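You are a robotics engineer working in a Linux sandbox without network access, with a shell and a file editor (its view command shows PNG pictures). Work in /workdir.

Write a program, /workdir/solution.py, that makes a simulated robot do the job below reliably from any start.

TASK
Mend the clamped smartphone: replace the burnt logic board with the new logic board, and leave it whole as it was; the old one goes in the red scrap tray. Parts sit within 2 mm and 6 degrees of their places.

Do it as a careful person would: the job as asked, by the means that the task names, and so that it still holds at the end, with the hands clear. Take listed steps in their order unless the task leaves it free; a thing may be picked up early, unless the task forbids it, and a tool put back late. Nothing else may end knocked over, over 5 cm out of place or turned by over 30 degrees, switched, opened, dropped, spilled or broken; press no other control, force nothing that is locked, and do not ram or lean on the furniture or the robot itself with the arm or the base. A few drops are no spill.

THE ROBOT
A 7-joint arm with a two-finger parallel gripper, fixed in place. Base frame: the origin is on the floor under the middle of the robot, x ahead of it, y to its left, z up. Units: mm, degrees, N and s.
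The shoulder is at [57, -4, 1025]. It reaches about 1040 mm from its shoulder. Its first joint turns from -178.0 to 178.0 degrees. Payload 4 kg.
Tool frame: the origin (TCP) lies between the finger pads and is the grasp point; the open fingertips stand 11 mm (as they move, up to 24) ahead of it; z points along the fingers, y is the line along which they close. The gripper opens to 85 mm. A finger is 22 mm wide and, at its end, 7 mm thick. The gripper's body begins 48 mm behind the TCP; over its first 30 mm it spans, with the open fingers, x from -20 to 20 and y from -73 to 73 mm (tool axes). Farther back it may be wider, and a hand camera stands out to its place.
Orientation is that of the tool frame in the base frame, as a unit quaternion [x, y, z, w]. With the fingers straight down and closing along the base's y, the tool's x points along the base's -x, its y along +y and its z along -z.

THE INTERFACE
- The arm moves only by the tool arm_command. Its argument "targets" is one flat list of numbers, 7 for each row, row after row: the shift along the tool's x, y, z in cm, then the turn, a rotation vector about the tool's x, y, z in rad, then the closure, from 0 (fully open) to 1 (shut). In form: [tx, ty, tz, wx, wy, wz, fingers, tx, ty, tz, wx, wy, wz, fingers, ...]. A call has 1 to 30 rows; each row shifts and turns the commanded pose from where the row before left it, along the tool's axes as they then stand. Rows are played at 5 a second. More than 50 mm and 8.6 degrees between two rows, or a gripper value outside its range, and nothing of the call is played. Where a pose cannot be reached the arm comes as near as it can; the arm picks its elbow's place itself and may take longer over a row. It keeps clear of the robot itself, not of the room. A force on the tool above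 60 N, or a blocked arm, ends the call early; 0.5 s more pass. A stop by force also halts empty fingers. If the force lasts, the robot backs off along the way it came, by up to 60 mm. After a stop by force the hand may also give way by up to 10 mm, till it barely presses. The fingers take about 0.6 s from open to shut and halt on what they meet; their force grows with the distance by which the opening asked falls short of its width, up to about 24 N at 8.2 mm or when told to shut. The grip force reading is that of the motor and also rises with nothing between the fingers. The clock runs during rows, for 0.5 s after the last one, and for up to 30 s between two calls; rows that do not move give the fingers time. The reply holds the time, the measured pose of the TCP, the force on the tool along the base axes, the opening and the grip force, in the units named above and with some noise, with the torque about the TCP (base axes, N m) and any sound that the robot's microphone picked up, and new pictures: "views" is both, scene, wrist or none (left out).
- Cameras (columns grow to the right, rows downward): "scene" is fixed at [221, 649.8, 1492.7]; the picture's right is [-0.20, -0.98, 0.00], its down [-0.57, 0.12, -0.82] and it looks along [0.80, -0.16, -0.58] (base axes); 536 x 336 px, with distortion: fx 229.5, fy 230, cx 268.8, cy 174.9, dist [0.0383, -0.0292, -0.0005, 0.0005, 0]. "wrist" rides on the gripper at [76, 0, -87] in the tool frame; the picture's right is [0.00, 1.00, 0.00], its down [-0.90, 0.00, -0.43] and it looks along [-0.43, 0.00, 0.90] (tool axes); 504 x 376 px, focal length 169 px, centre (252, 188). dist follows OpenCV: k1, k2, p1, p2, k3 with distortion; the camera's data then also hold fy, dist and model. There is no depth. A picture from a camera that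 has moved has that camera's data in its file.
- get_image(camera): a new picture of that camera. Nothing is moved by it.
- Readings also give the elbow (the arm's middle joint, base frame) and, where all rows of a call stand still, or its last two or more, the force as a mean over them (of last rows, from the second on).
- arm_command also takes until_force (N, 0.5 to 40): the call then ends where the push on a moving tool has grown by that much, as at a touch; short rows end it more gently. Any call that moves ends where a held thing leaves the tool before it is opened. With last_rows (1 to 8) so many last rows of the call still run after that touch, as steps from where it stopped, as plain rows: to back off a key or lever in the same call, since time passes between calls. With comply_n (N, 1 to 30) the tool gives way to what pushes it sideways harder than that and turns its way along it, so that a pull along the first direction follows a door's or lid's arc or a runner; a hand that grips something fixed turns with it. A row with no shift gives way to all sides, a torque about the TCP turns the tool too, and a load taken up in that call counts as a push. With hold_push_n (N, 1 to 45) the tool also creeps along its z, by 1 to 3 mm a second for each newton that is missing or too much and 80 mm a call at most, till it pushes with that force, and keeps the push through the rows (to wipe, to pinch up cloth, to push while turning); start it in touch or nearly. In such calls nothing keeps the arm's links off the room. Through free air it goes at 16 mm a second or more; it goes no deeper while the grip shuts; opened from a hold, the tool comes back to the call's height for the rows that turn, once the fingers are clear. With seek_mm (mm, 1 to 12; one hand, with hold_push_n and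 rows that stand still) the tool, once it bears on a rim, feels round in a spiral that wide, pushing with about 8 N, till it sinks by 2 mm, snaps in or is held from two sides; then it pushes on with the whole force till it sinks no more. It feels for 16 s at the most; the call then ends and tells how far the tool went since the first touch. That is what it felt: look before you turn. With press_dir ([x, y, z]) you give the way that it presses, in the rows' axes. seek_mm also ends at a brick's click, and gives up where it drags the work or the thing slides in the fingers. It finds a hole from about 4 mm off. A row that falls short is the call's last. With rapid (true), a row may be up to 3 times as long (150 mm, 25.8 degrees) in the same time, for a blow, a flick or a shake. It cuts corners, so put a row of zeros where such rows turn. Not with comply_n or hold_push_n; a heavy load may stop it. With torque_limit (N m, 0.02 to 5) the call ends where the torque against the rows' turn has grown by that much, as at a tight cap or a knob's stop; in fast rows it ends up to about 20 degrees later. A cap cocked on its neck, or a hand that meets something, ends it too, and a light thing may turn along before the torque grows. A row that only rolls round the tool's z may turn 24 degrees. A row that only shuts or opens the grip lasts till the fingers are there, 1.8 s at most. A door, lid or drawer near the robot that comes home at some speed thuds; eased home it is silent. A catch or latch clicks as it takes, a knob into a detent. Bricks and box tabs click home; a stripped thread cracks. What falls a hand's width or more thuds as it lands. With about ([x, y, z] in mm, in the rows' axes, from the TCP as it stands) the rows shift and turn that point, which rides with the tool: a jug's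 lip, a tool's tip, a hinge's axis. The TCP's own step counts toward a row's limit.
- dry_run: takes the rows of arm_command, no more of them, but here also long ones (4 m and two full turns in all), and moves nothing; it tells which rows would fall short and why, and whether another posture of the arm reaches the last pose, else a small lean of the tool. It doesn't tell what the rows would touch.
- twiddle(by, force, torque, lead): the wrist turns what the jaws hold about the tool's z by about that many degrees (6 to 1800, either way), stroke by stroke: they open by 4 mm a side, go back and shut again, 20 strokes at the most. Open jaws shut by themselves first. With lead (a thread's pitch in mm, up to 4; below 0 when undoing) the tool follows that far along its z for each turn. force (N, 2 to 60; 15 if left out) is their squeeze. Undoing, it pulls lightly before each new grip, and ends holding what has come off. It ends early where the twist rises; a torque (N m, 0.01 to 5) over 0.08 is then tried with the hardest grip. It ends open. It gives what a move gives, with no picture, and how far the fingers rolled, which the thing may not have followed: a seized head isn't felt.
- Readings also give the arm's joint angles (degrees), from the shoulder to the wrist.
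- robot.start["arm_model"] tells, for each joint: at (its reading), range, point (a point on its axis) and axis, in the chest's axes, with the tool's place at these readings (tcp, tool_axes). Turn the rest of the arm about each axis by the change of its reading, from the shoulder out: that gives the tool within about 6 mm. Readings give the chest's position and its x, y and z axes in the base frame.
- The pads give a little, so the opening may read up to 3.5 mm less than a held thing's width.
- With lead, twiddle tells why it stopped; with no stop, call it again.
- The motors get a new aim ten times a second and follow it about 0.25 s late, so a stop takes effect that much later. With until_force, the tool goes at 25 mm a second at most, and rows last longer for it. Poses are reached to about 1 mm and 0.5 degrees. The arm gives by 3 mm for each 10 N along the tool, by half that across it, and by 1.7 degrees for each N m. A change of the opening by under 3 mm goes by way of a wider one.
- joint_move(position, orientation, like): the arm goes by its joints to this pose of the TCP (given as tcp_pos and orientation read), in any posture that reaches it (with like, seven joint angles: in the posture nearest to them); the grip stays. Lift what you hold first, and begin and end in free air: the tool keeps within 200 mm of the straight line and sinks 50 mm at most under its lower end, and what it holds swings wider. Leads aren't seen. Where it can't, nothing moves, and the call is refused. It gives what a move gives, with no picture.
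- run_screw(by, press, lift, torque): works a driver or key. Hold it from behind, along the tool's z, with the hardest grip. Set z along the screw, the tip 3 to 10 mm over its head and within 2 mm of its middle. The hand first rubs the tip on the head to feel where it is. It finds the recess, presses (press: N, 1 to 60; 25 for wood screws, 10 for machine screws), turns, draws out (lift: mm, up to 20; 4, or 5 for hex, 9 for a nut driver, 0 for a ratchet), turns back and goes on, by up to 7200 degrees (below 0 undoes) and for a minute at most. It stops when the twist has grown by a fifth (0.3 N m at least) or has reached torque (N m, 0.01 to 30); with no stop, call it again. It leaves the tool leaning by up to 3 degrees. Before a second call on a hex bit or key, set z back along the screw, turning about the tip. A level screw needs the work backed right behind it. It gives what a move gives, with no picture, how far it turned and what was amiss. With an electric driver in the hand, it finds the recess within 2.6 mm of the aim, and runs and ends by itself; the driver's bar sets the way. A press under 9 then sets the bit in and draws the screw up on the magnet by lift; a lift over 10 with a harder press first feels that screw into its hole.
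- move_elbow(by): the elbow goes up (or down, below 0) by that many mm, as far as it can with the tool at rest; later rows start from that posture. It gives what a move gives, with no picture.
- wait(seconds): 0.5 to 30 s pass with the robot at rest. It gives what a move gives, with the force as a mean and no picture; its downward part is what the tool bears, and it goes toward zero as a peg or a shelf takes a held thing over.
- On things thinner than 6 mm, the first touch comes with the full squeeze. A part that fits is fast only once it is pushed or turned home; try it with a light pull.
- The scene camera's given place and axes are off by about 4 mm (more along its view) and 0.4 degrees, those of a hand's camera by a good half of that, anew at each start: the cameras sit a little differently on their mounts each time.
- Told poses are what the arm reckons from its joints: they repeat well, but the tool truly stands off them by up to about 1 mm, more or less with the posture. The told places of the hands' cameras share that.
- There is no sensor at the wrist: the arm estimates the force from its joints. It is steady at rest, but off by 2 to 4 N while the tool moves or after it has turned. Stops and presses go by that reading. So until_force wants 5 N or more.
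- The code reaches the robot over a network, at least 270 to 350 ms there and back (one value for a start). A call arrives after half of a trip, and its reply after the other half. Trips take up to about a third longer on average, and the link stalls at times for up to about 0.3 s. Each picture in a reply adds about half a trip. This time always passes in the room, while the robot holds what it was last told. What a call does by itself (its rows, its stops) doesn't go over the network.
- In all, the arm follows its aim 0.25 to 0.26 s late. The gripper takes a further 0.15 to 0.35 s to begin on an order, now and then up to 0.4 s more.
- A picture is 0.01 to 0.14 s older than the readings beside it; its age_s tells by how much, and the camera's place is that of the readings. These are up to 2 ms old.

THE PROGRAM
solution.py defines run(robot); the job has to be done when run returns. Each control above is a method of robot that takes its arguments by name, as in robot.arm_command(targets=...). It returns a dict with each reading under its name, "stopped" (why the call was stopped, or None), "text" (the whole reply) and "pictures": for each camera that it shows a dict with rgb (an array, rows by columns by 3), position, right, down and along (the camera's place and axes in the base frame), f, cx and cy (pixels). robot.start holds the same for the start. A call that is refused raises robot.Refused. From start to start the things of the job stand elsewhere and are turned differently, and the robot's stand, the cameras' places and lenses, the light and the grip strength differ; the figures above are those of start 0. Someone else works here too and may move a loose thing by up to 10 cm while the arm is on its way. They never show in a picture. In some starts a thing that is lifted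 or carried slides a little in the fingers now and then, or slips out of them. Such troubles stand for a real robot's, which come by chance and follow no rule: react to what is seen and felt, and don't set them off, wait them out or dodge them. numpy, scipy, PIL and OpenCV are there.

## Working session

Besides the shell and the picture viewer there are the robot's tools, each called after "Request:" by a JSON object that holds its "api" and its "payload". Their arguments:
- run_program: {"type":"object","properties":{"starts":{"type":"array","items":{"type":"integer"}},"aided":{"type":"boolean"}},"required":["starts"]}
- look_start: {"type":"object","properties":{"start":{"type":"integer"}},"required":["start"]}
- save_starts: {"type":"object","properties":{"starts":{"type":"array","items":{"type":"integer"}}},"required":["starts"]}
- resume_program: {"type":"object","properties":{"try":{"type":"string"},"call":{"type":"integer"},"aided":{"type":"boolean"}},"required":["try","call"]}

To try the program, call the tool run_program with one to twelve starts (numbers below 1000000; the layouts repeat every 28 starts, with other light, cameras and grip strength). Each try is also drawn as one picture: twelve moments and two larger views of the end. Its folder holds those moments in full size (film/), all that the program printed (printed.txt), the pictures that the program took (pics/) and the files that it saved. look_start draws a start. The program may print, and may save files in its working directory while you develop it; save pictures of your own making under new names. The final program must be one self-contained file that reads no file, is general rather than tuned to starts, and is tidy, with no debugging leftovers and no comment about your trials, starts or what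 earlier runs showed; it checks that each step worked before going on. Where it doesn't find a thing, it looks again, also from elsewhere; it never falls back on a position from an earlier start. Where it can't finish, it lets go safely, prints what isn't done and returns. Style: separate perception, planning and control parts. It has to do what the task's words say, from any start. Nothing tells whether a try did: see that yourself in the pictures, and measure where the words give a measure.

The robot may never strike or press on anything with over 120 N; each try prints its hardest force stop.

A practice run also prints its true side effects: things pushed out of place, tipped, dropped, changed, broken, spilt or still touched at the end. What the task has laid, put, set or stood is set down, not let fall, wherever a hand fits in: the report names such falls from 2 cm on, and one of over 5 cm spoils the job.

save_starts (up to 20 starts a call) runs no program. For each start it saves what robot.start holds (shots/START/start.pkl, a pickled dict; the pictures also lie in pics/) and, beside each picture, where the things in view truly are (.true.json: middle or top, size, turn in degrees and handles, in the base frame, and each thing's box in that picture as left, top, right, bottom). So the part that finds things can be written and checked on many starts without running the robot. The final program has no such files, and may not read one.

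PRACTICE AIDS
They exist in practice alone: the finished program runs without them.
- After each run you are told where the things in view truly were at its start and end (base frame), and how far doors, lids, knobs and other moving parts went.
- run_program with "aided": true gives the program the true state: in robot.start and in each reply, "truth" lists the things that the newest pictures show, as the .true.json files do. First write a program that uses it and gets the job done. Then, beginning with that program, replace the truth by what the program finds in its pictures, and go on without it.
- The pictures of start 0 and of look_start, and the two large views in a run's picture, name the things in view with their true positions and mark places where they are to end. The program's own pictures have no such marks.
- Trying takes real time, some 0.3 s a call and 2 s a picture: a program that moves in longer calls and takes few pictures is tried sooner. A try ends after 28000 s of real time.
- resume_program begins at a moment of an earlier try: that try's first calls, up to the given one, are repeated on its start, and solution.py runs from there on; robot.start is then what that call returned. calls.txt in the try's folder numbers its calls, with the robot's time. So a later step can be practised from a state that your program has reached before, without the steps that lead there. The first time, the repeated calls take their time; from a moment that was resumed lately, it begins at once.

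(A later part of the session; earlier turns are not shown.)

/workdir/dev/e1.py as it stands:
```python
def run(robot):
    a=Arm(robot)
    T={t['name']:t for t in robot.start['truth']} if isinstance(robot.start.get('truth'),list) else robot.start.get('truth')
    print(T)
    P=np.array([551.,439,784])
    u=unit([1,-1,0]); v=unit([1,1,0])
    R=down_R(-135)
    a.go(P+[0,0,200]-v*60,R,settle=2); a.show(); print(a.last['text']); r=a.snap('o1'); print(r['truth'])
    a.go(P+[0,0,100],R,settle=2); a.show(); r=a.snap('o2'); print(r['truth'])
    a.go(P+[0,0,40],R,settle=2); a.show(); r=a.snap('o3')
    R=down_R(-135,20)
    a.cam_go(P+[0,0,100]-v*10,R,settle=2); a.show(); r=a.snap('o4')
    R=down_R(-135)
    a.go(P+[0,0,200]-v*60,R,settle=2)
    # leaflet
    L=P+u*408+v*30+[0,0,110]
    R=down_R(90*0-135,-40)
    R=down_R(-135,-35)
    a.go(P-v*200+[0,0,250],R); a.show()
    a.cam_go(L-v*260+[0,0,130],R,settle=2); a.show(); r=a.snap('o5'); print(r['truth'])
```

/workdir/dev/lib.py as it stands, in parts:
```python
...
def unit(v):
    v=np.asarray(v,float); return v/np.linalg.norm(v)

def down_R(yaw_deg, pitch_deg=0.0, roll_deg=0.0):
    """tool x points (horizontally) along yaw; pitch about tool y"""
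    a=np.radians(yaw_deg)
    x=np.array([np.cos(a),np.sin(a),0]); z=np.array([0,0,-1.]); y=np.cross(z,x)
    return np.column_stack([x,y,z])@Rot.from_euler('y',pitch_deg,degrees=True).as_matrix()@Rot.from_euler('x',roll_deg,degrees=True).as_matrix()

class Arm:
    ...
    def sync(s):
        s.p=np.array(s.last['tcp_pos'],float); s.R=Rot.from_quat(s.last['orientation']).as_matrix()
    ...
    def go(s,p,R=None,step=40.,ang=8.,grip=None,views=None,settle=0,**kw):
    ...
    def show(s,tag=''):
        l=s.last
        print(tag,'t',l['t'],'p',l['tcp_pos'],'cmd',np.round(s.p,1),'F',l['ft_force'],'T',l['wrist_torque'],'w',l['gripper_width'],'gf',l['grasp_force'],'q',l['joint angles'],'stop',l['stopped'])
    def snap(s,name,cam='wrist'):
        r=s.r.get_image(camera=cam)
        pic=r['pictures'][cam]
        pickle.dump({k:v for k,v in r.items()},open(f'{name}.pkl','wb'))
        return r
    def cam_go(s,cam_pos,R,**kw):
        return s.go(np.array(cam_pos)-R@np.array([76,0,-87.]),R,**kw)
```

```bash
cd /workdir; python3 - <<'EOF'
s=open('dev/e1.py').read()
i=s.index("    # leaflet")
s=s[:i]+'''    L=P+u*460+v*(-25)+[0,0,110]
    R=down_R(-135,-35)
    a.go(P-v*200+[0,0,250],R); a.show()
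    a.cam_go(L-v*230+[0,0,130],R,settle=2); a.show(); r=a.snap('o5'); print(r['truth'])
    R=down_R(-135,-50)
    for i,du in enumerate([-150,-50,50,150]):
        a.cam_go(L+u*du-v*150+[0,0,130],R,settle=2); a.show(); r=a.snap(f'l{i}')
    for i,du in enumerate([150,0,-150]):
        a.cam_go(L+u*du-v*190+[0,0,20],R,settle=2); a.show(); r=a.snap(f'm{i}')
'''
open('dev/e1.py','w').write(s)
EOF
cat dev/lib.py dev/e1.py > solution.py
```

```text
(no output)
```

Request:
{"api": "run_program", "payload": {"starts": [0], "aided": true}}

```text
start 0: the program ran to its end; ended at 37 s after 26 calls; force stops 0; side effects: none; picture: runs/004_start0/film.png
truly, at the start (base frame, mm): new logic board middle [463.0, 555.0, 779.0], turned -60.0 degrees; back shell middle [551.0, 439.0, 784.0], turned -45.0 degrees; red scrap tray top [662.0, 306.0, 764.0], turned -45.0 degrees
truly, at the end (base frame, mm): new logic board middle [463.0, 555.0, 779.0], turned -60.0 degrees; back shell middle [551.0, 439.0, 784.0], turned -45.0 degrees; red scrap tray top [662.0, 306.0, 764.0], turned -45.0 degrees; red scrap tray middle [662.0, 306.0, 769.0], turned -45.0 degrees; ribbed rest middle [634.0, 493.0, 768.0], turned -45.0 degrees; small block rest middle [463.0, 555.0, 768.0], turned -60.0 degrees; data cable USB plug middle [590.0, 617.0, 764.0], turned -45.0 degrees; soldering iron cord middle [664.0, 596.0, 765.0]; soldering iron middle [831.0, 528.0, 785.0], turned 45.0 degrees; board change leaflet middle [896.0, 148.0, 893.0], turned -49.0 degrees; iron rest middle [824.0, 520.0, 776.0], turned -45.0 degrees
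truly, parts that move: soldering station dial turns from 0 (shut) to 140 (open) degrees: 0 at the start, 0 to 0 on the way, 0 at the end
0.17] w 85.3 gf 0.1 q [25.7, 68.0, -51.7, 49.0, 47.8, 79.2, 162.1] stop None
 t 9.8 p [561.1, 449.4, 801.0] cmd [573.4 461.4 776.3] F [-1.1, 2.5, 0.1] T [-0.35, -0.08, 0.34] w 85.3 gf 0.4 q [37.0, 81.9, -64.9, 14.3, 62.9, 101.3, 174.9] stop None
 t 15.3 p [367.2, 255.0, 1012.5] cmd [ 409.6  297.6 1034. ] F [-3.6, 0.7, -0.6] T [0.1, -0.3, -0.26] w 85.3 gf 0.0 q [-49.4, 31.4, -111.2, 138.1, 88.8, 33.8, 101.0] stop None
 t 19.1 p [656.0, 36.1, 991.1] cmd [775.3  12.7 996.3] F [-4.4, -0.2, -0.7] T [0.22, -0.49, -0.13] w 85.3 gf 0.1 q [-44.8, 93.0, -128.5, 96.1, 92.9, 83.3, 175.6] stop None
[{'name': 'new logic board', 'centre': [463.0, 555.0, 779.0], 'size': [36.0, 51.0, 5.0], 'yaw': -60.0, 'tilt': 0, 'foot_top_z': [776.0, 781.0]}, {'name': 'back shell', 'centre': [551.0, 439.0, 784.0], 'size': [122.0, 58.0, 9.0], 'yaw': -45.0, 'tilt': 0, 'foot_top_z': [780.0, 788.0]}, {'name': 'red scrap tray', 'top': [662.0, 306.0, 764.0], 'size': [84.0, 104.0], 'yaw': -45.0}, {'name': 'board change leaflet', 'centre': [896.0, 148.0, 893.0], 'size': [420.0, 193.0, 265.0], 'yaw': -49.0, 'tilt': 0, 'foot_top_z': [760.0, 1025.0]}, {'name': 'red scrap tray', 'centre': [662.0, 306.0, 769.0], 'size': [90.0, 110.0, 18.0], 'yaw': -45.0, 'tilt': 0, 'foot_top_z': [760.0, 778.0]}]
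 t 21.9 p [603.9, 196.4, 1036.5] cmd [ 728.1  177.7 1026.3] F [-4.2, 1.3, -0.4] T [0.05, -0.19, -0.34] w 85.3 gf 0.1 q [-34.2, 93.0, -127.1, 116.8, 111.0, 75.0, 145.4] stop None
 t 24.3 p [674.4, 125.0, 1036.0] cmd [ 798.8  107.  1026.3] F [-5.8, 1.1, -0.7] T [0.01, -0.29, -0.52] w 85.3 gf 0.0 q [-39.1, 96.2, -129.2, 103.1, 103.7, 71.2, 165.6] stop None
 t 26.6 p [714.4, 84.0, 1034.8] cmd [ 869.5   36.3 1026.3] F [-3.4, 1.4, 0.3] T [-0.13, -0.14, -0.37] w 85.3 gf 0.0 q [-46.4, 88.7, -116.8, 93.9, 90.9, 56.2, 175.3] stop None
 t 28.2 p [715.2, 83.1, 1034.4] cmd [ 940.3  -34.4 1026.3] F [-4.6, 1.2, 0.5] T [-0.12, -0.18, -0.48] w 85.3 gf 0.0 q [-45.7, 89.9, -118.5, 93.7, 91.9, 58.1, 175.6] stop None
 t 30.6 p [700.9, 70.0, 918.8] cmd [912.  -62.7 916.3] F [-4.5, 2.0, -0.4] T [-0.01, -0.31, -0.59] w 85.3 gf 0.1 q [-53.4, 93.0, -100.0, 101.1, 94.9, 40.0, 175.5] stop None
 t 33.2 p [595.6, 177.3, 920.0] cmd [805.9  43.4 916.3] F [-4.5, 0.1, 0.5] T [-0.02, -0.11, -0.33] w 85.3 gf 0.1 q [-46.3, 93.0, -100.8, 124.4, 124.3, 51.6, 135.8] stop None
 t 35.8 p [490.9, 284.6, 920.0] cmd [699.8 149.4 916.3] F [-3.0, -0.3, -0.4] T [0.17, -0.23, -0.09] w 85.3 gf 0.0 q [-23.5, 91.2, -101.3, 140.1, 139.7, 79.2, 105.9] stop None
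```

```bash
cd /workdir/runs/004_start0; ls . pics; head -c 3500 printed.txt; cat calls.txt | cut -c1-200 | head -8
```

```text
.:
calls.txt
film
film.png
l0.pkl
l1.pkl
l2.pkl
l3.pkl
m0.pkl
m1.pkl
m2.pkl
o1.pkl
o2.pkl
o3.pkl
o4.pkl
o5.pkl
pics
printed.txt
solution.py

pics:
000_scene.json
000_scene.png
000_wrist.json
000_wrist.png
002_wrist.json
002_wrist.png
005_wrist.json
005_wrist.png
007_wrist.json
007_wrist.png
009_wrist.json
009_wrist.png
015_wrist.json
015_wrist.png
017_wrist.json
017_wrist.png
020_wrist.json
020_wrist.png
022_wrist.json
022_wrist.png
024_wrist.json
024_wrist.png
027_wrist.json
027_wrist.png
029_wrist.json
029_wrist.png
032_wrist.json
032_wrist.png
{'new logic board': {'name': 'new logic board', 'centre': [463.0, 555.0, 779.0], 'size': [36.0, 51.0, 5.0], 'yaw': -60.0, 'tilt': 0, 'foot_top_z': [776.0, 781.0]}, 'back shell': {'name': 'back shell', 'centre': [551.0, 439.0, 784.0], 'size': [122.0, 58.0, 9.0], 'yaw': -45.0, 'tilt': 0, 'foot_top_z': [780.0, 788.0]}, 'red scrap tray': {'name': 'red scrap tray', 'top': [662.0, 306.0, 764.0], 'size': [84.0, 104.0], 'yaw': -45.0}}
 t 2.9 p [508.0, 396.4, 983.6] cmd [508.6 396.6 984. ] F [-1.9, -0.1, -1.6] T [0.27, -0.26, 0.0] w 85.3 gf 0.1 q [21.6, 52.5, -56.0, 53.1, 41.1, 90.7, 161.7] stop None
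t: 2.9
tcp_pos: [508.0, 396.4, 983.6]
orientation: [-0.382, 0.924, 0.0, 0.0]
ft_force: [-1.9, -0.1, -1.6]
mean force: [-1.2, 0.28, -0.89]
wrist_torque: [0.27, -0.26, 0.0]
gripper_width: 85.3
grasp_force: 0.1
joint angles: [21.6, 52.5, -56.0, 53.1, 41.1, 90.7, 161.7]
elbow: [370.1, 113.8, 1285.0]
joints allow a turn about the tool's z of: [360.0, -20.0]
chest position: [-0.1, 0.1, 1024.8]
chest axes: [[1.0, 0.0, 0.0], [0.0, 1.0, 0.0], [0.0, 0.0, 1.0]]
[{'name': 'new logic board', 'centre': [463.0, 555.0, 779.0], 'size': [36.0, 51.0, 5.0], 'yaw': -60.0, 'tilt': 0, 'foot_top_z': [776.0, 781.0]}, {'name': 'back shell', 'centre': [551.0, 439.0, 784.0], 'size': [122.0, 58.0, 9.0], 'yaw': -45.0, 'tilt': 0, 'foot_top_z': [780.0, 788.0]}, {'name': 'red scrap tray', 'top': [662.0, 306.0, 764.0], 'size': [84.0, 104.0], 'yaw': -45.0}, {'name': 'ribbed rest', 'centre': [634.0, 493.0, 768.0], 'size': [190.0, 58.0, 16.0], 'yaw': -45.0, 'tilt': 0, 'foot_top_z': [760.0, 776.0]}, {'name': 'small block rest', 'centre': [463.0, 555.0, 768.0], 'size': [80.0, 90.0, 16.0], 'yaw': -60.0, 'tilt': 0, 'foot_top_z': [760.0, 776.0]}, {'name': 'red scrap tray', 'centre': [662.0, 306.0, 769.0], 'size': [90.0, 110.0, 18.0], 'yaw': -45.0, 'tilt': 0, 'foot_top_z': [760.0, 778.0]}, {'name': 'data cable USB plug', 'centre': [590.0, 617.0, 764.0], 'size': [42.0, 14.0, 8.0], 'yaw': -45.0, 'tilt': 0, 'foot_top_z': [760.0, 768.0]}, {'name': 'soldering iron cord', 'centre': [664.0, 596.0, 765.0], 'corners': [[575.0, 734.0, 773.0], [559.0, 721.0, 764.0], [752.0, 454.0, 772.0], [768.0, 464.0, 785.0]], 'top_z': 785.0}, {'name': 'soldering iron', 'centre': [831.0, 528.0, 785.0], 'size': [180.0, 14.0, 14.0], 'yaw': 45.0, 'tilt': 0, 'foot_top_z': [778.0, 792.0]}, {'name': 'sim tray', 'centre': [578.0, 714.0, 761.0],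 'size': [30.0, 14.0, 1.0], 'yaw': -124.0, 'tilt': 0, 'foot_top_z': [760.0, 761.0]}, {'name': 'soldering station', 'centre': [652.0, 707.0, 783.0], 'size': [127.0, 100.0, 46.0], 'yaw': -45.0, 'tilt': 0, 'foot_top_z': [760.0, 806.0]}, {'name': 'iron rest', 'centre': [824.0, 520.0, 776.0], 'size': [60.0, 130.0, 32.0], 'yaw': -45.0, 'tilt': 0, 'foot_top_z': [760.0, 792.0]}, {'name': 'soldering station dial', 'centre': [613.0, 743.0, 780.0], 'handles': [[612.0, 744.0, 780.0]], 'moves': 'turns', 'axis': [0.71, -0.71, 0.0], 'pivot': [618.0, 738.0, 780.0], 'now': 0.0, 'shut_open': [0.0, 140.0]}, {'name': 'connector strip', 'centre': [525.0, 779.0, 766.0], 'size': [66.0, 14.0, 4.0], 'yaw': -42.0, 'tilt': 0, 'foot_top_z': [764.0, 768.0]}, {'name': 'stencil pouch', 'centre': [607.0, 763.0, 761.0], 'size': [77.0, 26.0, 2.0], 'yaw': -134.0, 'tilt': 0, 'foot_top_z': [760.0, 762.0]}, {'name': 'gasket card', 'centre': [549.0, 780.0, 769.0], 'size': [29.0, 34.0, 1.0], 'yaw': -132.0, 'tilt': 0, 'foot_top_z': [768.0, 769.0]}]
 t 5.3 p [550.9, 438.4, 883.7] cmd [551. 439. 884.] F [-3.2, 1.3, -1.9] T [0.1 2.9 s arm_command
2 3.3 s get_image
3 5.3 s arm_command
4 5.7 s get_image
5 7.5 s arm_command
6 7.8 s get_image
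7 9.8 s arm_command
8 10.2 s get_image
```

View /workdir/runs/004_start0/film.png

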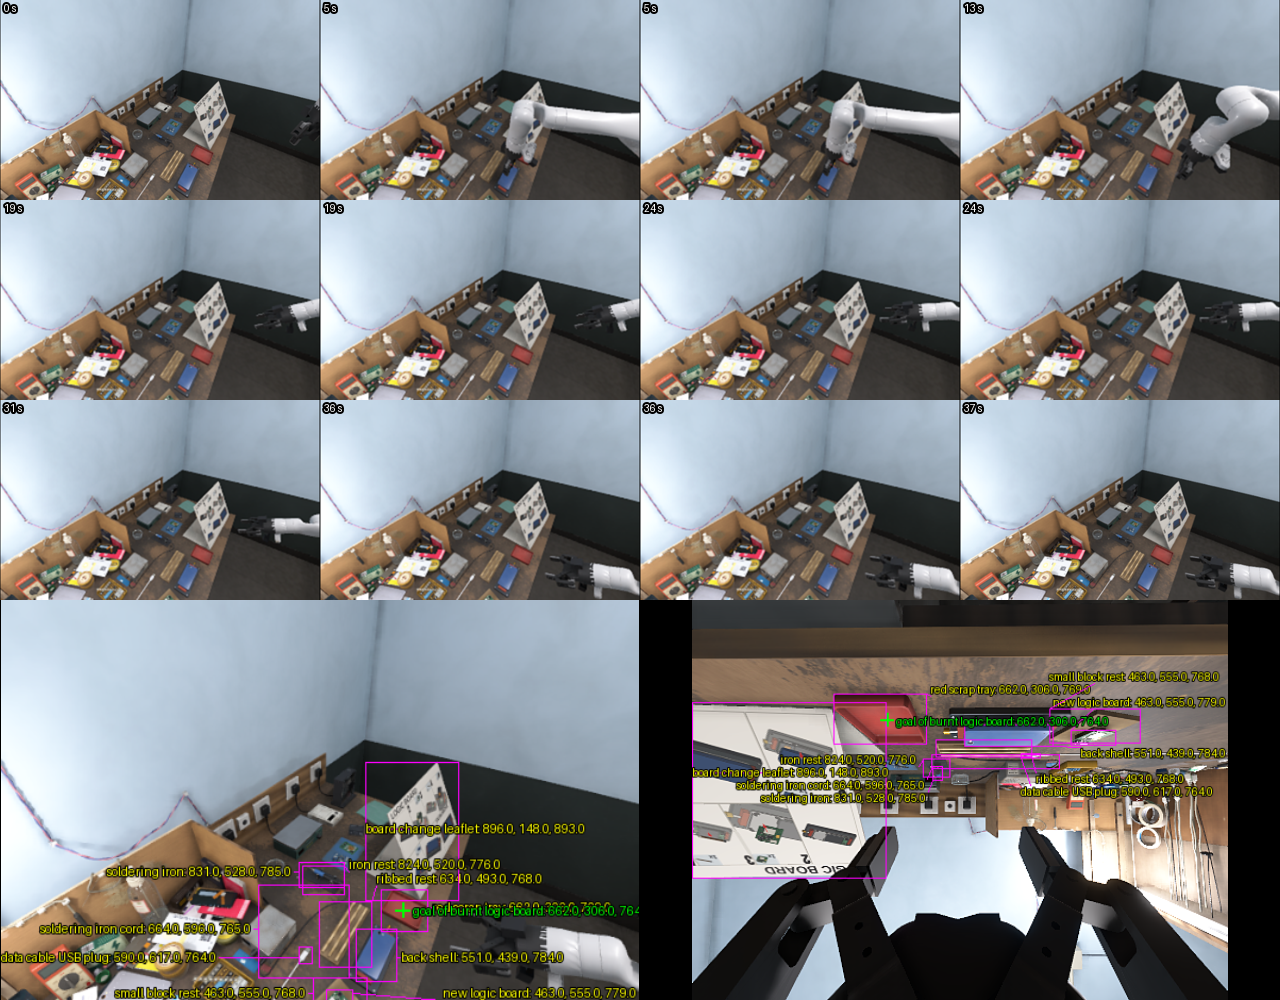

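```bash
cd /workdir/runs/004_start0; python3 -c "
from PIL import Image
ims=[Image.open(f'pics/{n}_wrist.png') for n in ['002','005','007','009']]
M=Image.new('RGB',(1008*2,752*2))
for i,im in enumerate(ims): M.paste(im.resize((1008,752),Image.LANCZOS),((i%2)*1008,(i//2)*752))
M.resize((1612,1203),Image.LANCZOS).save('/tmp/a.png')
Image.open('pics/027_wrist.png').rotate(180).resize((1512,1128),Image.LANCZOS).save('/tmp/b.png')
"
```

```text
(no output)
```

View /tmp/a.png

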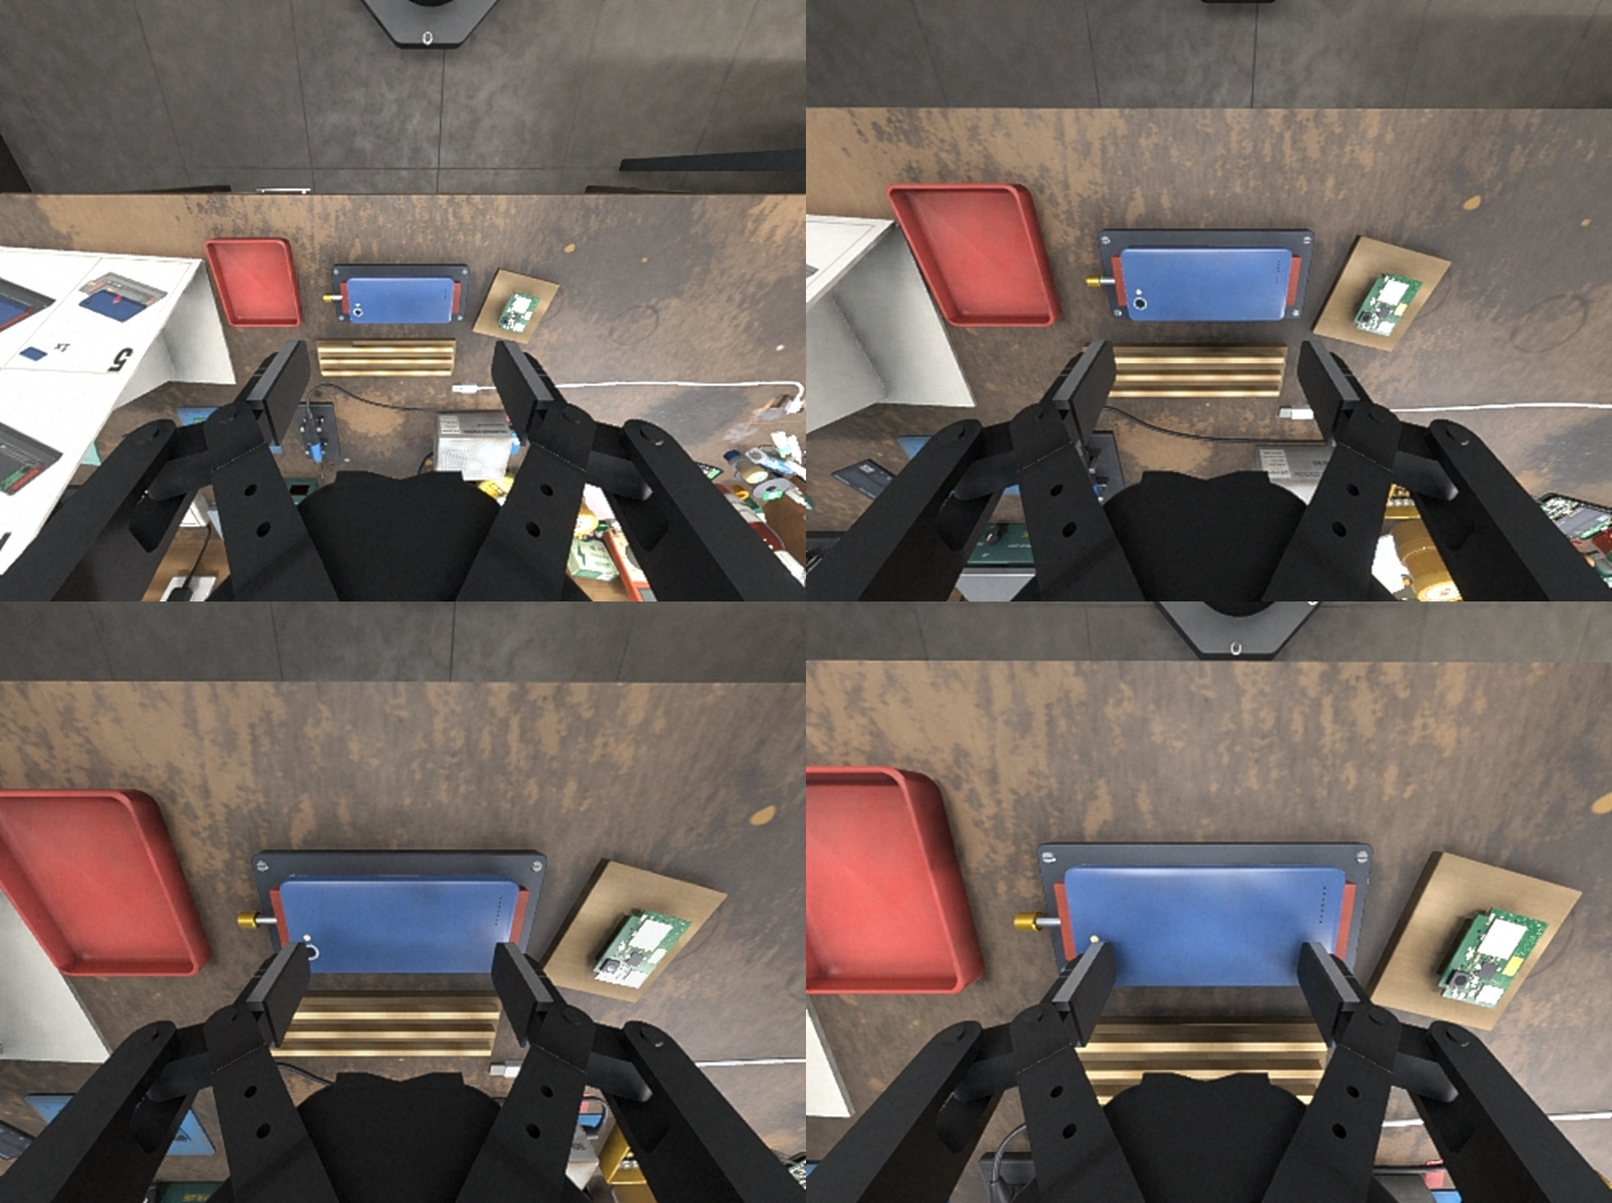

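View /tmp/b.png

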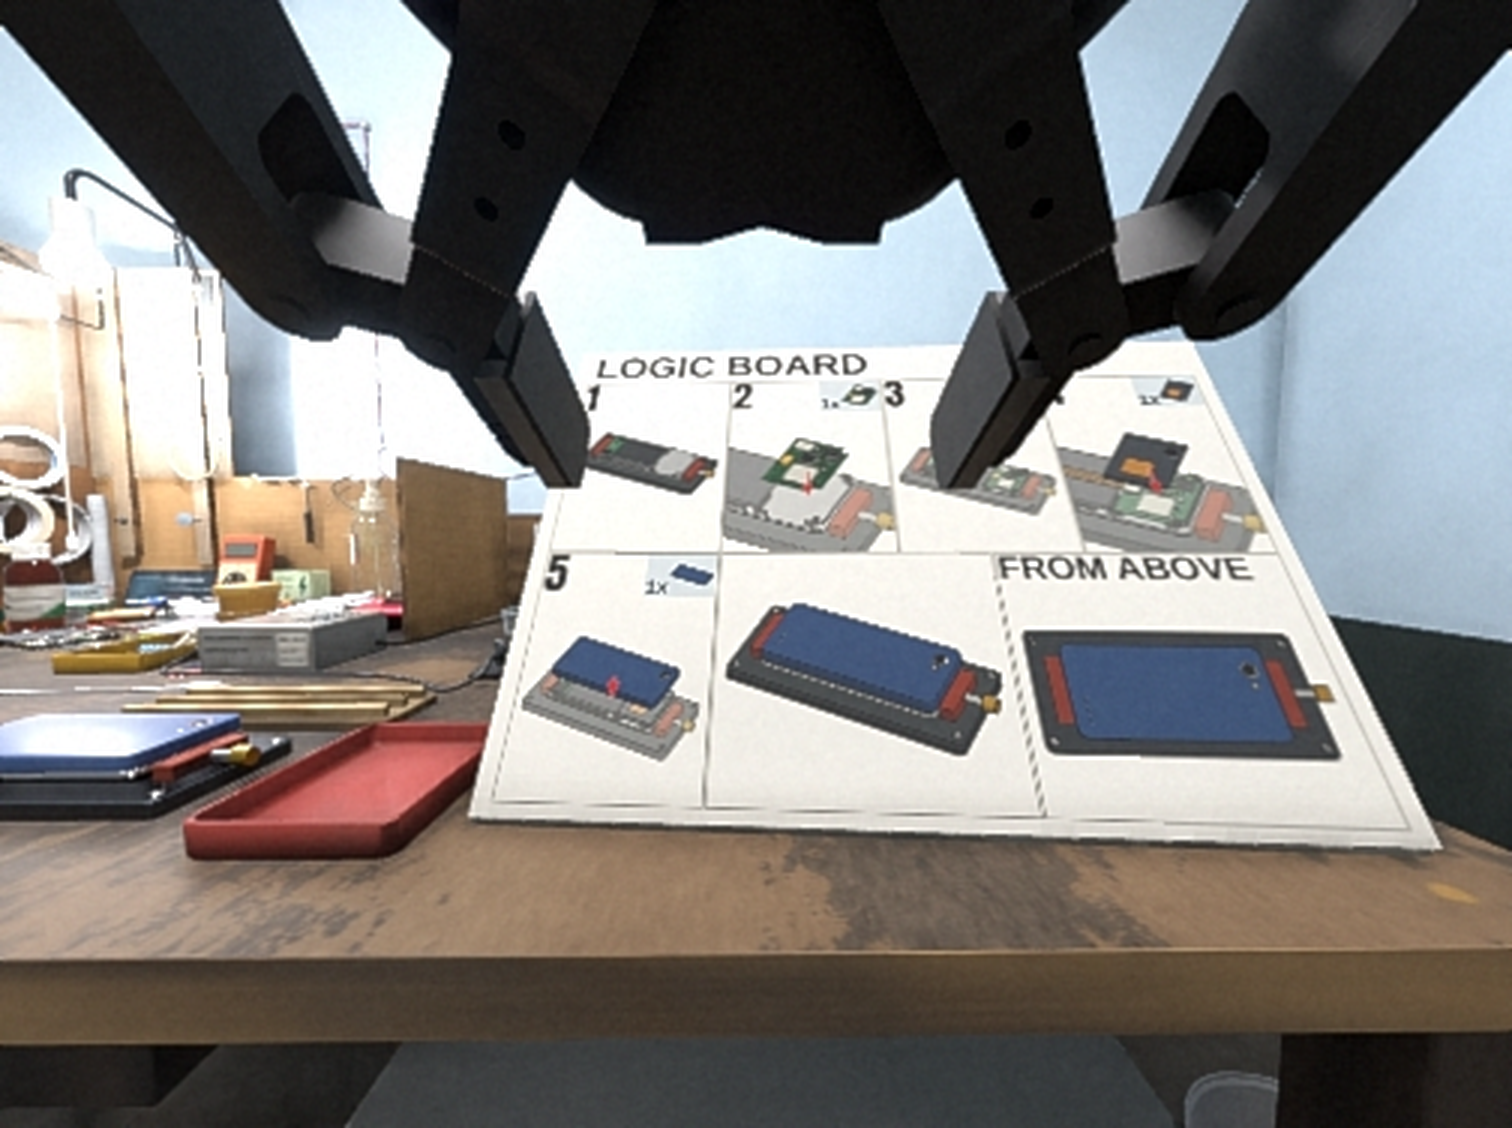

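```bash
cd /workdir; cat >> dev/lib.py <<'EOF'

class Kin:
    def __init__(s,start):
        m=start['arm_model']; s.at=np.array(m['at']); s.rng=np.array(m['range'])
        c=np.array(start['chest position']); s.pt=np.array(m['point'])+c; s.ax=np.array([unit(a) for a in m['axis']])
        s.tcp=np.array(m['tcp'])+c; s.R0=Rot.from_quat(start['orientation']).as_matrix()
    def fk(s,q):
        R=np.eye(3); t=np.zeros(3); pts=[]
        for i in range(7):
            pts.append(R@s.pt[i]+t)
            Ri=Rot.from_rotvec(s.ax[i]*np.radians(q[i]-s.at[i])).as_matrix()
            t=R@(s.pt[i]-Ri@s.pt[i])+t; R=R@Ri
        return R@s.tcp+t,R@s.R0,pts
    def ik(s,p,R,q0,w=0.05):
        from scipy.optimize import least_squares
        def f(q):
            a,b,_=s.fk(q)
            return np.r_[a-p,300*Rot.from_matrix(b@R.T).as_rotvec(),w*(q-q0)*np.array([.2,.2,1,.2,1,.2,.2])]
        lo,hi=s.rng[:,0]+3,s.rng[:,1]-3
        r=least_squares(f,np.clip(q0,lo+.1,hi-.1),bounds=(lo,hi))
        return r.x,np.linalg.norm(r.fun[:6])

def jmove(a,p,R,like):
    a.last=a.r.joint_move(position=[float(x) for x in p],orientation=[float(x) for x in Rot.from_matrix(R).as_quat()],like=[float(x) for x in like])
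    a.sync()
    return a.last
EOF
cat > /tmp/t.py <<'EOF'
exec(open('/workdir/dev/lib.py').read())
np.set_printoptions(suppress=True,precision=1,linewidth=150)
st=pickle.load(open('/workdir/shots/0/start.pkl','rb'))
k=Kin(st)
print(k.fk([21.6, 52.5, -56.0, 53.1, 41.1, 90.7, 161.7])[0])
for P in [(551,439),(481,368),(516,545),(383,694),(662,306),(634,493),(599,599)]:
  for yaw in [45,-45,135]:
    for z in [784,950]:
      az=np.degrees(np.arctan2(P[1],P[0]-57))
      q,e=k.ik(np.array([*P,z]),down_R(yaw),np.array([az,50,0,60,0,70,yaw-az]))
      print(P,yaw,z,q,round(e,2))
P=np.array([551.,439,784]);u=unit([1,-1,0]); v=unit([1,1,0])
L=P+u*450+v*(-25)+[0,0,110]
for du in [-150,-50,50,150]:
  R=down_R(45,65); c=L+u*du-v*100+[0,0,130]
  p=c-R@np.array([76,0,-87.])
  print(p,k.ik(p,R,np.array([0,50,0,60,0,30,0])))
  R=down_R(-135,-70); c=L+u*du-v*50+[0,0,80]
  p=c-R@np.array([76,0,-87.])
  print(p,k.ik(p,R,np.array([0,50,0,60,0,30,-170])))
EOF
python3 /tmp/t.py
```

```text
[507.5 396.5 983.3]
(551, 439) 45 784 [41.6 62.1 -0.  52.1 -0.  65.9  3.4] 0.0
(551, 439) 45 950 [41.6 54.9  0.  36.4 -0.  88.7  3.4] 0.0
(551, 439) -45 784 [ 41.7  62.   -0.   52.1  -0.   65.8 -86.6] 0.0
(551, 439) -45 950 [ 41.7  54.9   0.   36.5  -0.   88.6 -86.6] 0.0
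(551, 439) 135 784 [41.7 62.1  0.  52.  -0.  65.9 93.4] 0.0
(551, 439) 135 950 [41.7 55.   0.  36.3 -0.  88.8 93.4] 0.0
(481, 368) 45 784 [41.  49.6 -0.  81.  -0.  49.5  4.1] 0.0
(481, 368) 45 950 [41.  38.2 -0.  69.7 -0.  72.2  4.1] 0.0
(481, 368) -45 784 [ 41.   49.5  -0.   81.   -0.   49.4 -85.9] 0.0
(481, 368) -45 950 [ 41.   38.1  -0.   69.7  -0.   72.1 -85.9] 0.0
(481, 368) 135 784 [41.  49.6 -0.  80.9  0.  49.5 94. ] 0.0
(481, 368) 135 950 [41.  38.2 -0.  69.6  0.  72.2 94. ] 0.0
(516, 545) 45 784 [49.9 72.6  0.  27.9 -0.1 79.5 -4.9] 0.0
(516, 545) 45 950 [ 50.4  69.3  12.2   5.  -11.9 104.6  -4.3] 9.8
(516, 545) -45 784 [ 50.   72.5   0.   28.1  -0.   79.4 -94.9] 0.0
(516, 545) -45 950 [ 50.4  69.3  12.    5.  -11.7 104.5 -94.3] 9.64
(516, 545) 135 784 [50.  72.6  0.  27.8 -0.  79.6 85.1] 0.0
(516, 545) 135 950 [ 50.5  69.3  12.3   5.  -12.  104.6  85.7] 9.89
(383, 694) 45 784 [ 66.   82.4  28.4   5.  -28.3  90.  -18.6] 23.49
(383, 694) 45 950 [ 67.   70.2  51.1   5.  -50.1 100.3 -18. ] 46.41
(383, 694) -45 784 [  66.1   82.4   28.2    5.   -28.1   89.9 -108.6] 23.35
(383, 694) -45 950 [  67.    70.2   51.     5.   -49.9  100.3 -108. ] 46.27
(383, 694) 135 784 [ 66.1  82.4  28.6   5.  -28.4  90.   71.4] 23.62
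(383, 694) 135 950 [ 67.   70.2  51.1   5.  -50.1 100.3  72. ] 46.54
(662, 306) 45 784 [26.8 64.9  0.  45.6 -0.  69.5 18.3] 0.0
(662, 306) 45 950 [26.8 59.3  0.  27.2 -0.  93.6 18.2] 0.01
(662, 306) -45 784 [ 26.8  64.8  -0.   45.7  -0.   69.4 -71.7] 0.0
(662, 306) -45 950 [ 26.8  59.2   0.   27.4  -0.   93.5 -71.8] 0.01
(662, 306) 135 784 [ 26.8  64.9   0.   45.6  -0.   69.5 108.2] 0.0
(662, 306) 135 950 [ 26.8  59.3   0.   27.2  -0.   93.6 108.2] 0.01
(634, 493) 45 784 [ 41.4  82.4  21.2   5.  -21.2  90.6   5.5] 17.5
(634, 493) 45 950 [ 42.5  70.   46.5   5.  -45.6 101.    6.3] 40.61
(634, 493) -45 784 [ 41.4  82.4  21.    5.  -20.9  90.5 -84.5] 17.32
(634, 493) -45 950 [ 42.5  70.   46.4   5.  -45.4 101.  -83.7] 40.43
(634, 493) 135 784 [ 41.4  82.4  21.4   5.  -21.2  90.6  95.5] 17.57
(634, 493) 135 950 [ 42.5  70.   46.6   5.  -45.6 101.   96.3] 40.68
(599, 599) 45 784 [ 50.   83.   53.7   5.  -53.6  87.   -0.9] 51.37
(599, 599) 45 950 [ 50.5  71.2  66.2   5.  -65.2  96.7  -0.8] 73.37
(599, 599) -45 784 [ 50.   83.   53.6   5.  -53.5  87.  -90.9] 51.2
(599, 599) -45 950 [ 50.5  71.2  66.1   5.  -65.   96.7 -90.8] 73.2
(599, 599) 135 784 [ 50.   83.   53.8   5.  -53.6  87.   89. ] 51.46
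(599, 599) 135 950 [ 50.6  71.2  66.2   5.  -65.2  96.7  89.2] 73.46
[707.8 171.5 918.4] (array([-39.4,  65.7, -62.7, 104.5,  13.7,  -9.3,  52.4]), np.float64(0.04295979461241824))
[ 786.3  250.  1015.7] (array([  -5.1,   44.7,  -16.6,   88.2, -107.2,   31.5,  -42.8]), np.float64(0.20975499671540748))
[778.5 100.8 918.4] (array([  3.9,  52.8,  25. ,  89.5,  71.6, -64.6, -49.1]), np.float64(0.06315038624666652))
[ 857.   179.3 1015.7] (array([ -27.8,   65.6,  -60.8,   70.2,  -16. ,   13.9, -103.7]), np.float64(0.05100979119284491))
[849.2  30.1 918.4] (array([-37.2,  70.8, -52.2,  66. , -25.8,  27.8,  92.8]), np.float64(0.0428616758727673))
[ 927.7  108.6 1015.7] (array([-21.8,  68.3, -44.6,  45.7, -31. ,  35.1, -96.8]), np.float64(0.04575293798269893))
[919.9 -40.6 918.4] (array([-28.2,  77.4, -37.2,  32.9, -31.4,  51.3,  88. ]), np.float64(0.03173638641491193))
[ 998.4   37.9 1015.7] (array([ -13.1,   81.1,  -15.7,    5. ,  -48.9,   58.5, -106.8]), np.float64(17.31630211569699))
```

```bash
cd /workdir; cat > dev/e2.py <<'EOF'
def run(robot):
    a=Arm(robot); k=Kin(robot.start)
    P=np.array([551.,439,784])
    u=unit([1,-1,0]); v=unit([1,1,0])
    C=np.array([896.,148,893]); lu=np.array([np.cos(np.radians(-49)),np.sin(np.radians(-49)),0]); lv=np.array([-lu[1],lu[0],0])
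    R=down_R(41,65)
    L=C-lv*40
    p=L-lv*230+[0,0,90]-R@np.array([76,0,-87.])
    q,e=k.ik(p,R,np.array([0,50,0,90,0,-30,0])); print(q,e)
    jmove(a,p,R,q); a.show(); a.snap('l')
    for i,(du,dz,dv) in enumerate([(-130,110,115),(-50,110,115),(50,110,115),(130,110,115),(130,0,175),(0,0,175),(-130,0,175)]):
        a.cam_go(L+lu*du-lv*dv+[0,0,dz],R,settle=1); a.show(); r=a.snap(f'l{i}')
    a.cam_go(L-lv*250+[0,0,120],R)
    R=down_R(45)
    p=P+[0,0,120]
    q,e=k.ik(p,R,np.array([40,50,0,60,0,70,0]))
    jmove(a,p,R,q); a.show(); a.snap('p0')
    R=down_R(45,25)
    a.cam_go(P+[0,0,135],R,settle=1); a.show(); a.snap('p1')
    R=down_R(45,50)
    a.cam_go(P+[0,0,150]-v*30,R,settle=1); a.show(); a.snap('p2')
    a.go(P+[0,0,60],down_R(135)); a.show(); a.snap('p3')
    a.go(P+[0,0,35]+u*20,down_R(135)); a.show(); a.snap('p4')
EOF
cat dev/lib.py dev/e2.py > solution.py
python3 - <<'EOF'
exec(open('/workdir/dev/lib.py').read())
np.set_printoptions(suppress=True,precision=2)
print(down_R(45,65)); print(down_R(45,25)@[-.43,0,.9],down_R(45,65)@[-.43,0,.9])
EOF
```

```text
[[ 0.3   0.71  0.64]
 [ 0.3  -0.71  0.64]
 [ 0.91  0.   -0.42]]
[-0.01 -0.01 -1.  ] [ 0.45  0.45 -0.77]
```

```bash
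cd /workdir; python3 - <<'EOF'
s=open('dev/e2.py').read()
s=s.replace("R=down_R(41,65)","R=down_R(41,88)").replace("(130,0,175),(0,0,175),(-130,0,175)","(130,40,150),(-130,40,150)").replace("110,115","110,108").replace("0,50,0,90,0,-30,0","0,70,0,110,0,-80,0")
s=s.replace("a.cam_go(P+[0,0,150]-v*30,R","a.cam_go(P+[0,0,150]-v*60,R")
open('dev/e2.py','w').write(s)
EOF
cat dev/lib.py dev/e2.py > solution.py
```

```text
(no output)
```

Request:
{"api": "run_program", "payload": {"starts": [0], "aided": true}}

```text
start 0: the program ran to its end; ended at 50 s after 25 calls; force stops 0; side effects: none; picture: runs/005_start0/film.png
truly, at the start (base frame, mm): new logic board middle [463.0, 555.0, 779.0], turned -60.0 degrees; back shell middle [551.0, 439.0, 784.0], turned -45.0 degrees; red scrap tray top [662.0, 306.0, 764.0], turned -45.0 degrees
truly, at the end (base frame, mm): new logic board middle [463.0, 555.0, 779.0], turned -60.0 degrees; back shell middle [551.0, 439.0, 784.0], turned -45.0 degrees; red scrap tray top [662.0, 306.0, 764.0], turned -45.0 degrees; ribbed rest middle [634.0, 493.0, 768.0], turned -45.0 degrees; red scrap tray middle [662.0, 306.0, 769.0], turned -45.0 degrees; small block rest middle [463.0, 555.0, 768.0], turned -60.0 degrees; data cable USB plug middle [590.0, 617.0, 764.0], turned -45.0 degrees; soldering iron cord middle [664.0, 596.0, 765.0]; soldering iron middle [831.0, 528.0, 785.0], turned 45.0 degrees; iron rest middle [824.0, 520.0, 776.0], turned -45.0 degrees; soldering station middle [652.0, 707.0, 783.0], turned -45.0 degrees; sim tray middle [578.0, 714.0, 761.0], turned -124.0 degrees; soldering station dial middle [613.0, 743.0, 780.0], turned to 0.0 degrees (shut 0.0, open 140.0);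 blue repair board middle [900.0, 438.0, 765.0], turned -36.0 degrees; stencil pouch middle [607.0, 763.0, 761.0], turned -134.0 degrees; gasket card middle [549.0, 780.0, 769.0], turned -132.0 degrees
truly, parts that move: soldering station dial turns from 0 (shut) to 140 (open) degrees: 0 at the start, 0 to 0 on the way, 0 at the end
[ -2.7984257   67.85678647  29.39659682  94.73289682  49.33964261
 -97.36460776 -32.03073671] 0.03503523210451422
 t 11.0 p [755.9, 26.2, 904.1] cmd [755.9  26.2 904.1] F [1.1, 0.3, -0.5] T [-0.28, 0.14, -0.05] w 85.3 gf 0.1 q [-4.6, 66.8, 26.2, 95.0, 51.2, -95.1, -30.2] stop None
 t 13.8 p [761.4, 204.9, 924.7] cmd [762.6 204.3 924. ] F [0.7, 1.4, -1.9] T [-0.13, 0.05, -0.19] w 85.3 gf 0.0 q [12.8, 61.9, 19.6, 101.0, 36.8, -83.8, -24.7] stop None
 t 15.9 p [814.4, 143.7, 925.0] cmd [815.1 143.9 924. ] F [-0.2, 0.5, -1.5] T [-0.06, 0.14, -0.26] w 85.3 gf 0.1 q [5.8, 65.0, 21.0, 88.8, 43.1, -81.1, -32.5] stop None
 t 18.3 p [880.2, 68.9, 924.6] cmd [880.7  68.5 924. ] F [0.6, 0.3, -0.5] T [-0.13, 0.19, 0.02] w 85.3 gf 0.0 q [-1.6, 71.3, 23.7, 69.3, 48.3, -77.8, -44.9] stop None
 t 20.4 p [932.9, 8.8, 924.0] cmd [933.2   8.1 924. ] F [0.2, 1.7, -1.5] T [-0.08, 0.12, -0.2] w 85.3 gf 0.1 q [-8.5, 79.0, 25.0, 47.5, 52.4, -73.2, -57.3] stop None
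 t 22.6 p [902.0, -18.7, 854.8] cmd [901.5 -19.5 854. ] F [0.2, 0.6, -2.4] T [0.05, 0.01, -0.16] w 85.3 gf 0.0 q [-10.9, 84.1, 25.2, 50.5, 50.4, -78.9, -50.6] stop None
 t 25.6 p [730.1, 177.0, 854.3] cmd [730.9 176.8 854. ] F [0.5, -0.5, -2.4] T [0.04, -0.01, 0.01] w 85.3 gf 0.0 q [8.6, 70.2, 17.6, 103.2, 37.5, -92.5, -17.5] stop None
 t 38.0 p [550.7, 439.5, 904.5] cmd [550.7 439.5 904.5] F [2.7, -1.0, 1.1] T [0.23, 0.62, -0.19] w 85.3 gf 0.1 q [42.1, 55.7, 0.8, 43.0, -0.5, 81.2, 3.3] stop None
 t 40.8 p [528.5, 415.5, 807.8] cmd [528.3 416.3 808. ] F [0.6, 0.3, 2.8] T [-0.26, 0.45, -0.07] w 85.3 gf 0.0 q [38.7, 44.1, -2.7, 95.4, -1.2, 15.8, 5.9] stop None
 t 43.2 p [521.4, 408.3, 819.7] cmd [521.2 409.2 819.9] F [0.9, 0.6, 0.2] T [-0.11, 0.34, 0.0] w 85.3 gf 0.0 q [32.7, 45.6, -8.7, 119.5, 1.6, -34.4, 7.1] stop None
 t 47.2 p [550.3, 438.4, 842.7] cmd [551. 439. 844.] F [1.1, 0.0, 0.2] T [0.12, 0.3, -0.01] w 85.3 gf 0.0 q [27.2, 65.0, -45.9, 48.1, 41.4, 79.2, 75.0] stop None
 t 49.0 p [564.8, 424.1, 818.7] cmd [565.1 424.9 819. ] F [1.1, -0.5, 1.5] T [0.12, 0.28, -0.1] w 85.3 gf 0.1 q [25.4, 66.5, -45.2, 49.3, 42.0, 76.6, 76.2] stop None
```

```bash
cd /workdir; cat > dev/v.py <<'EOF'
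import sys,pickle,numpy as np,cv2
def load(f): 
    return pickle.load(open(f,'rb'))
def img(f,cam='wrist'): return load(f)['pictures'][cam]['rgb']
def mont(ims,cols,out,scale=1):
    ims=[cv2.resize(i,None,fx=scale,fy=scale,interpolation=cv2.INTER_CUBIC) if scale!=1 else i for i in ims]
    h=max(i.shape[0] for i in ims); w=max(i.shape[1] for i in ims)
    rows=-(-len(ims)//cols); M=np.zeros((h*rows,w*cols,3),np.uint8)
    for k,i in enumerate(ims): M[(k//cols)*h:(k//cols)*h+i.shape[0],(k%cols)*w:(k%cols)*w+i.shape[1]]=i
    cv2.imwrite(out,M[:,:,::-1])
EOF
python3 - <<'EOF'
exec(open('dev/v.py').read())
d='runs/005_start0/'
mont([img(d+f'l{i}.pkl')[110:260,150:350] for i in range(4)],2,'/tmp/a.png',4)
mont([img(d+f'{n}.pkl') for n in ['l5','p1','p2','p4']],2,'/tmp/b.png',1.5)
EOF
```

```text
(no output)
```

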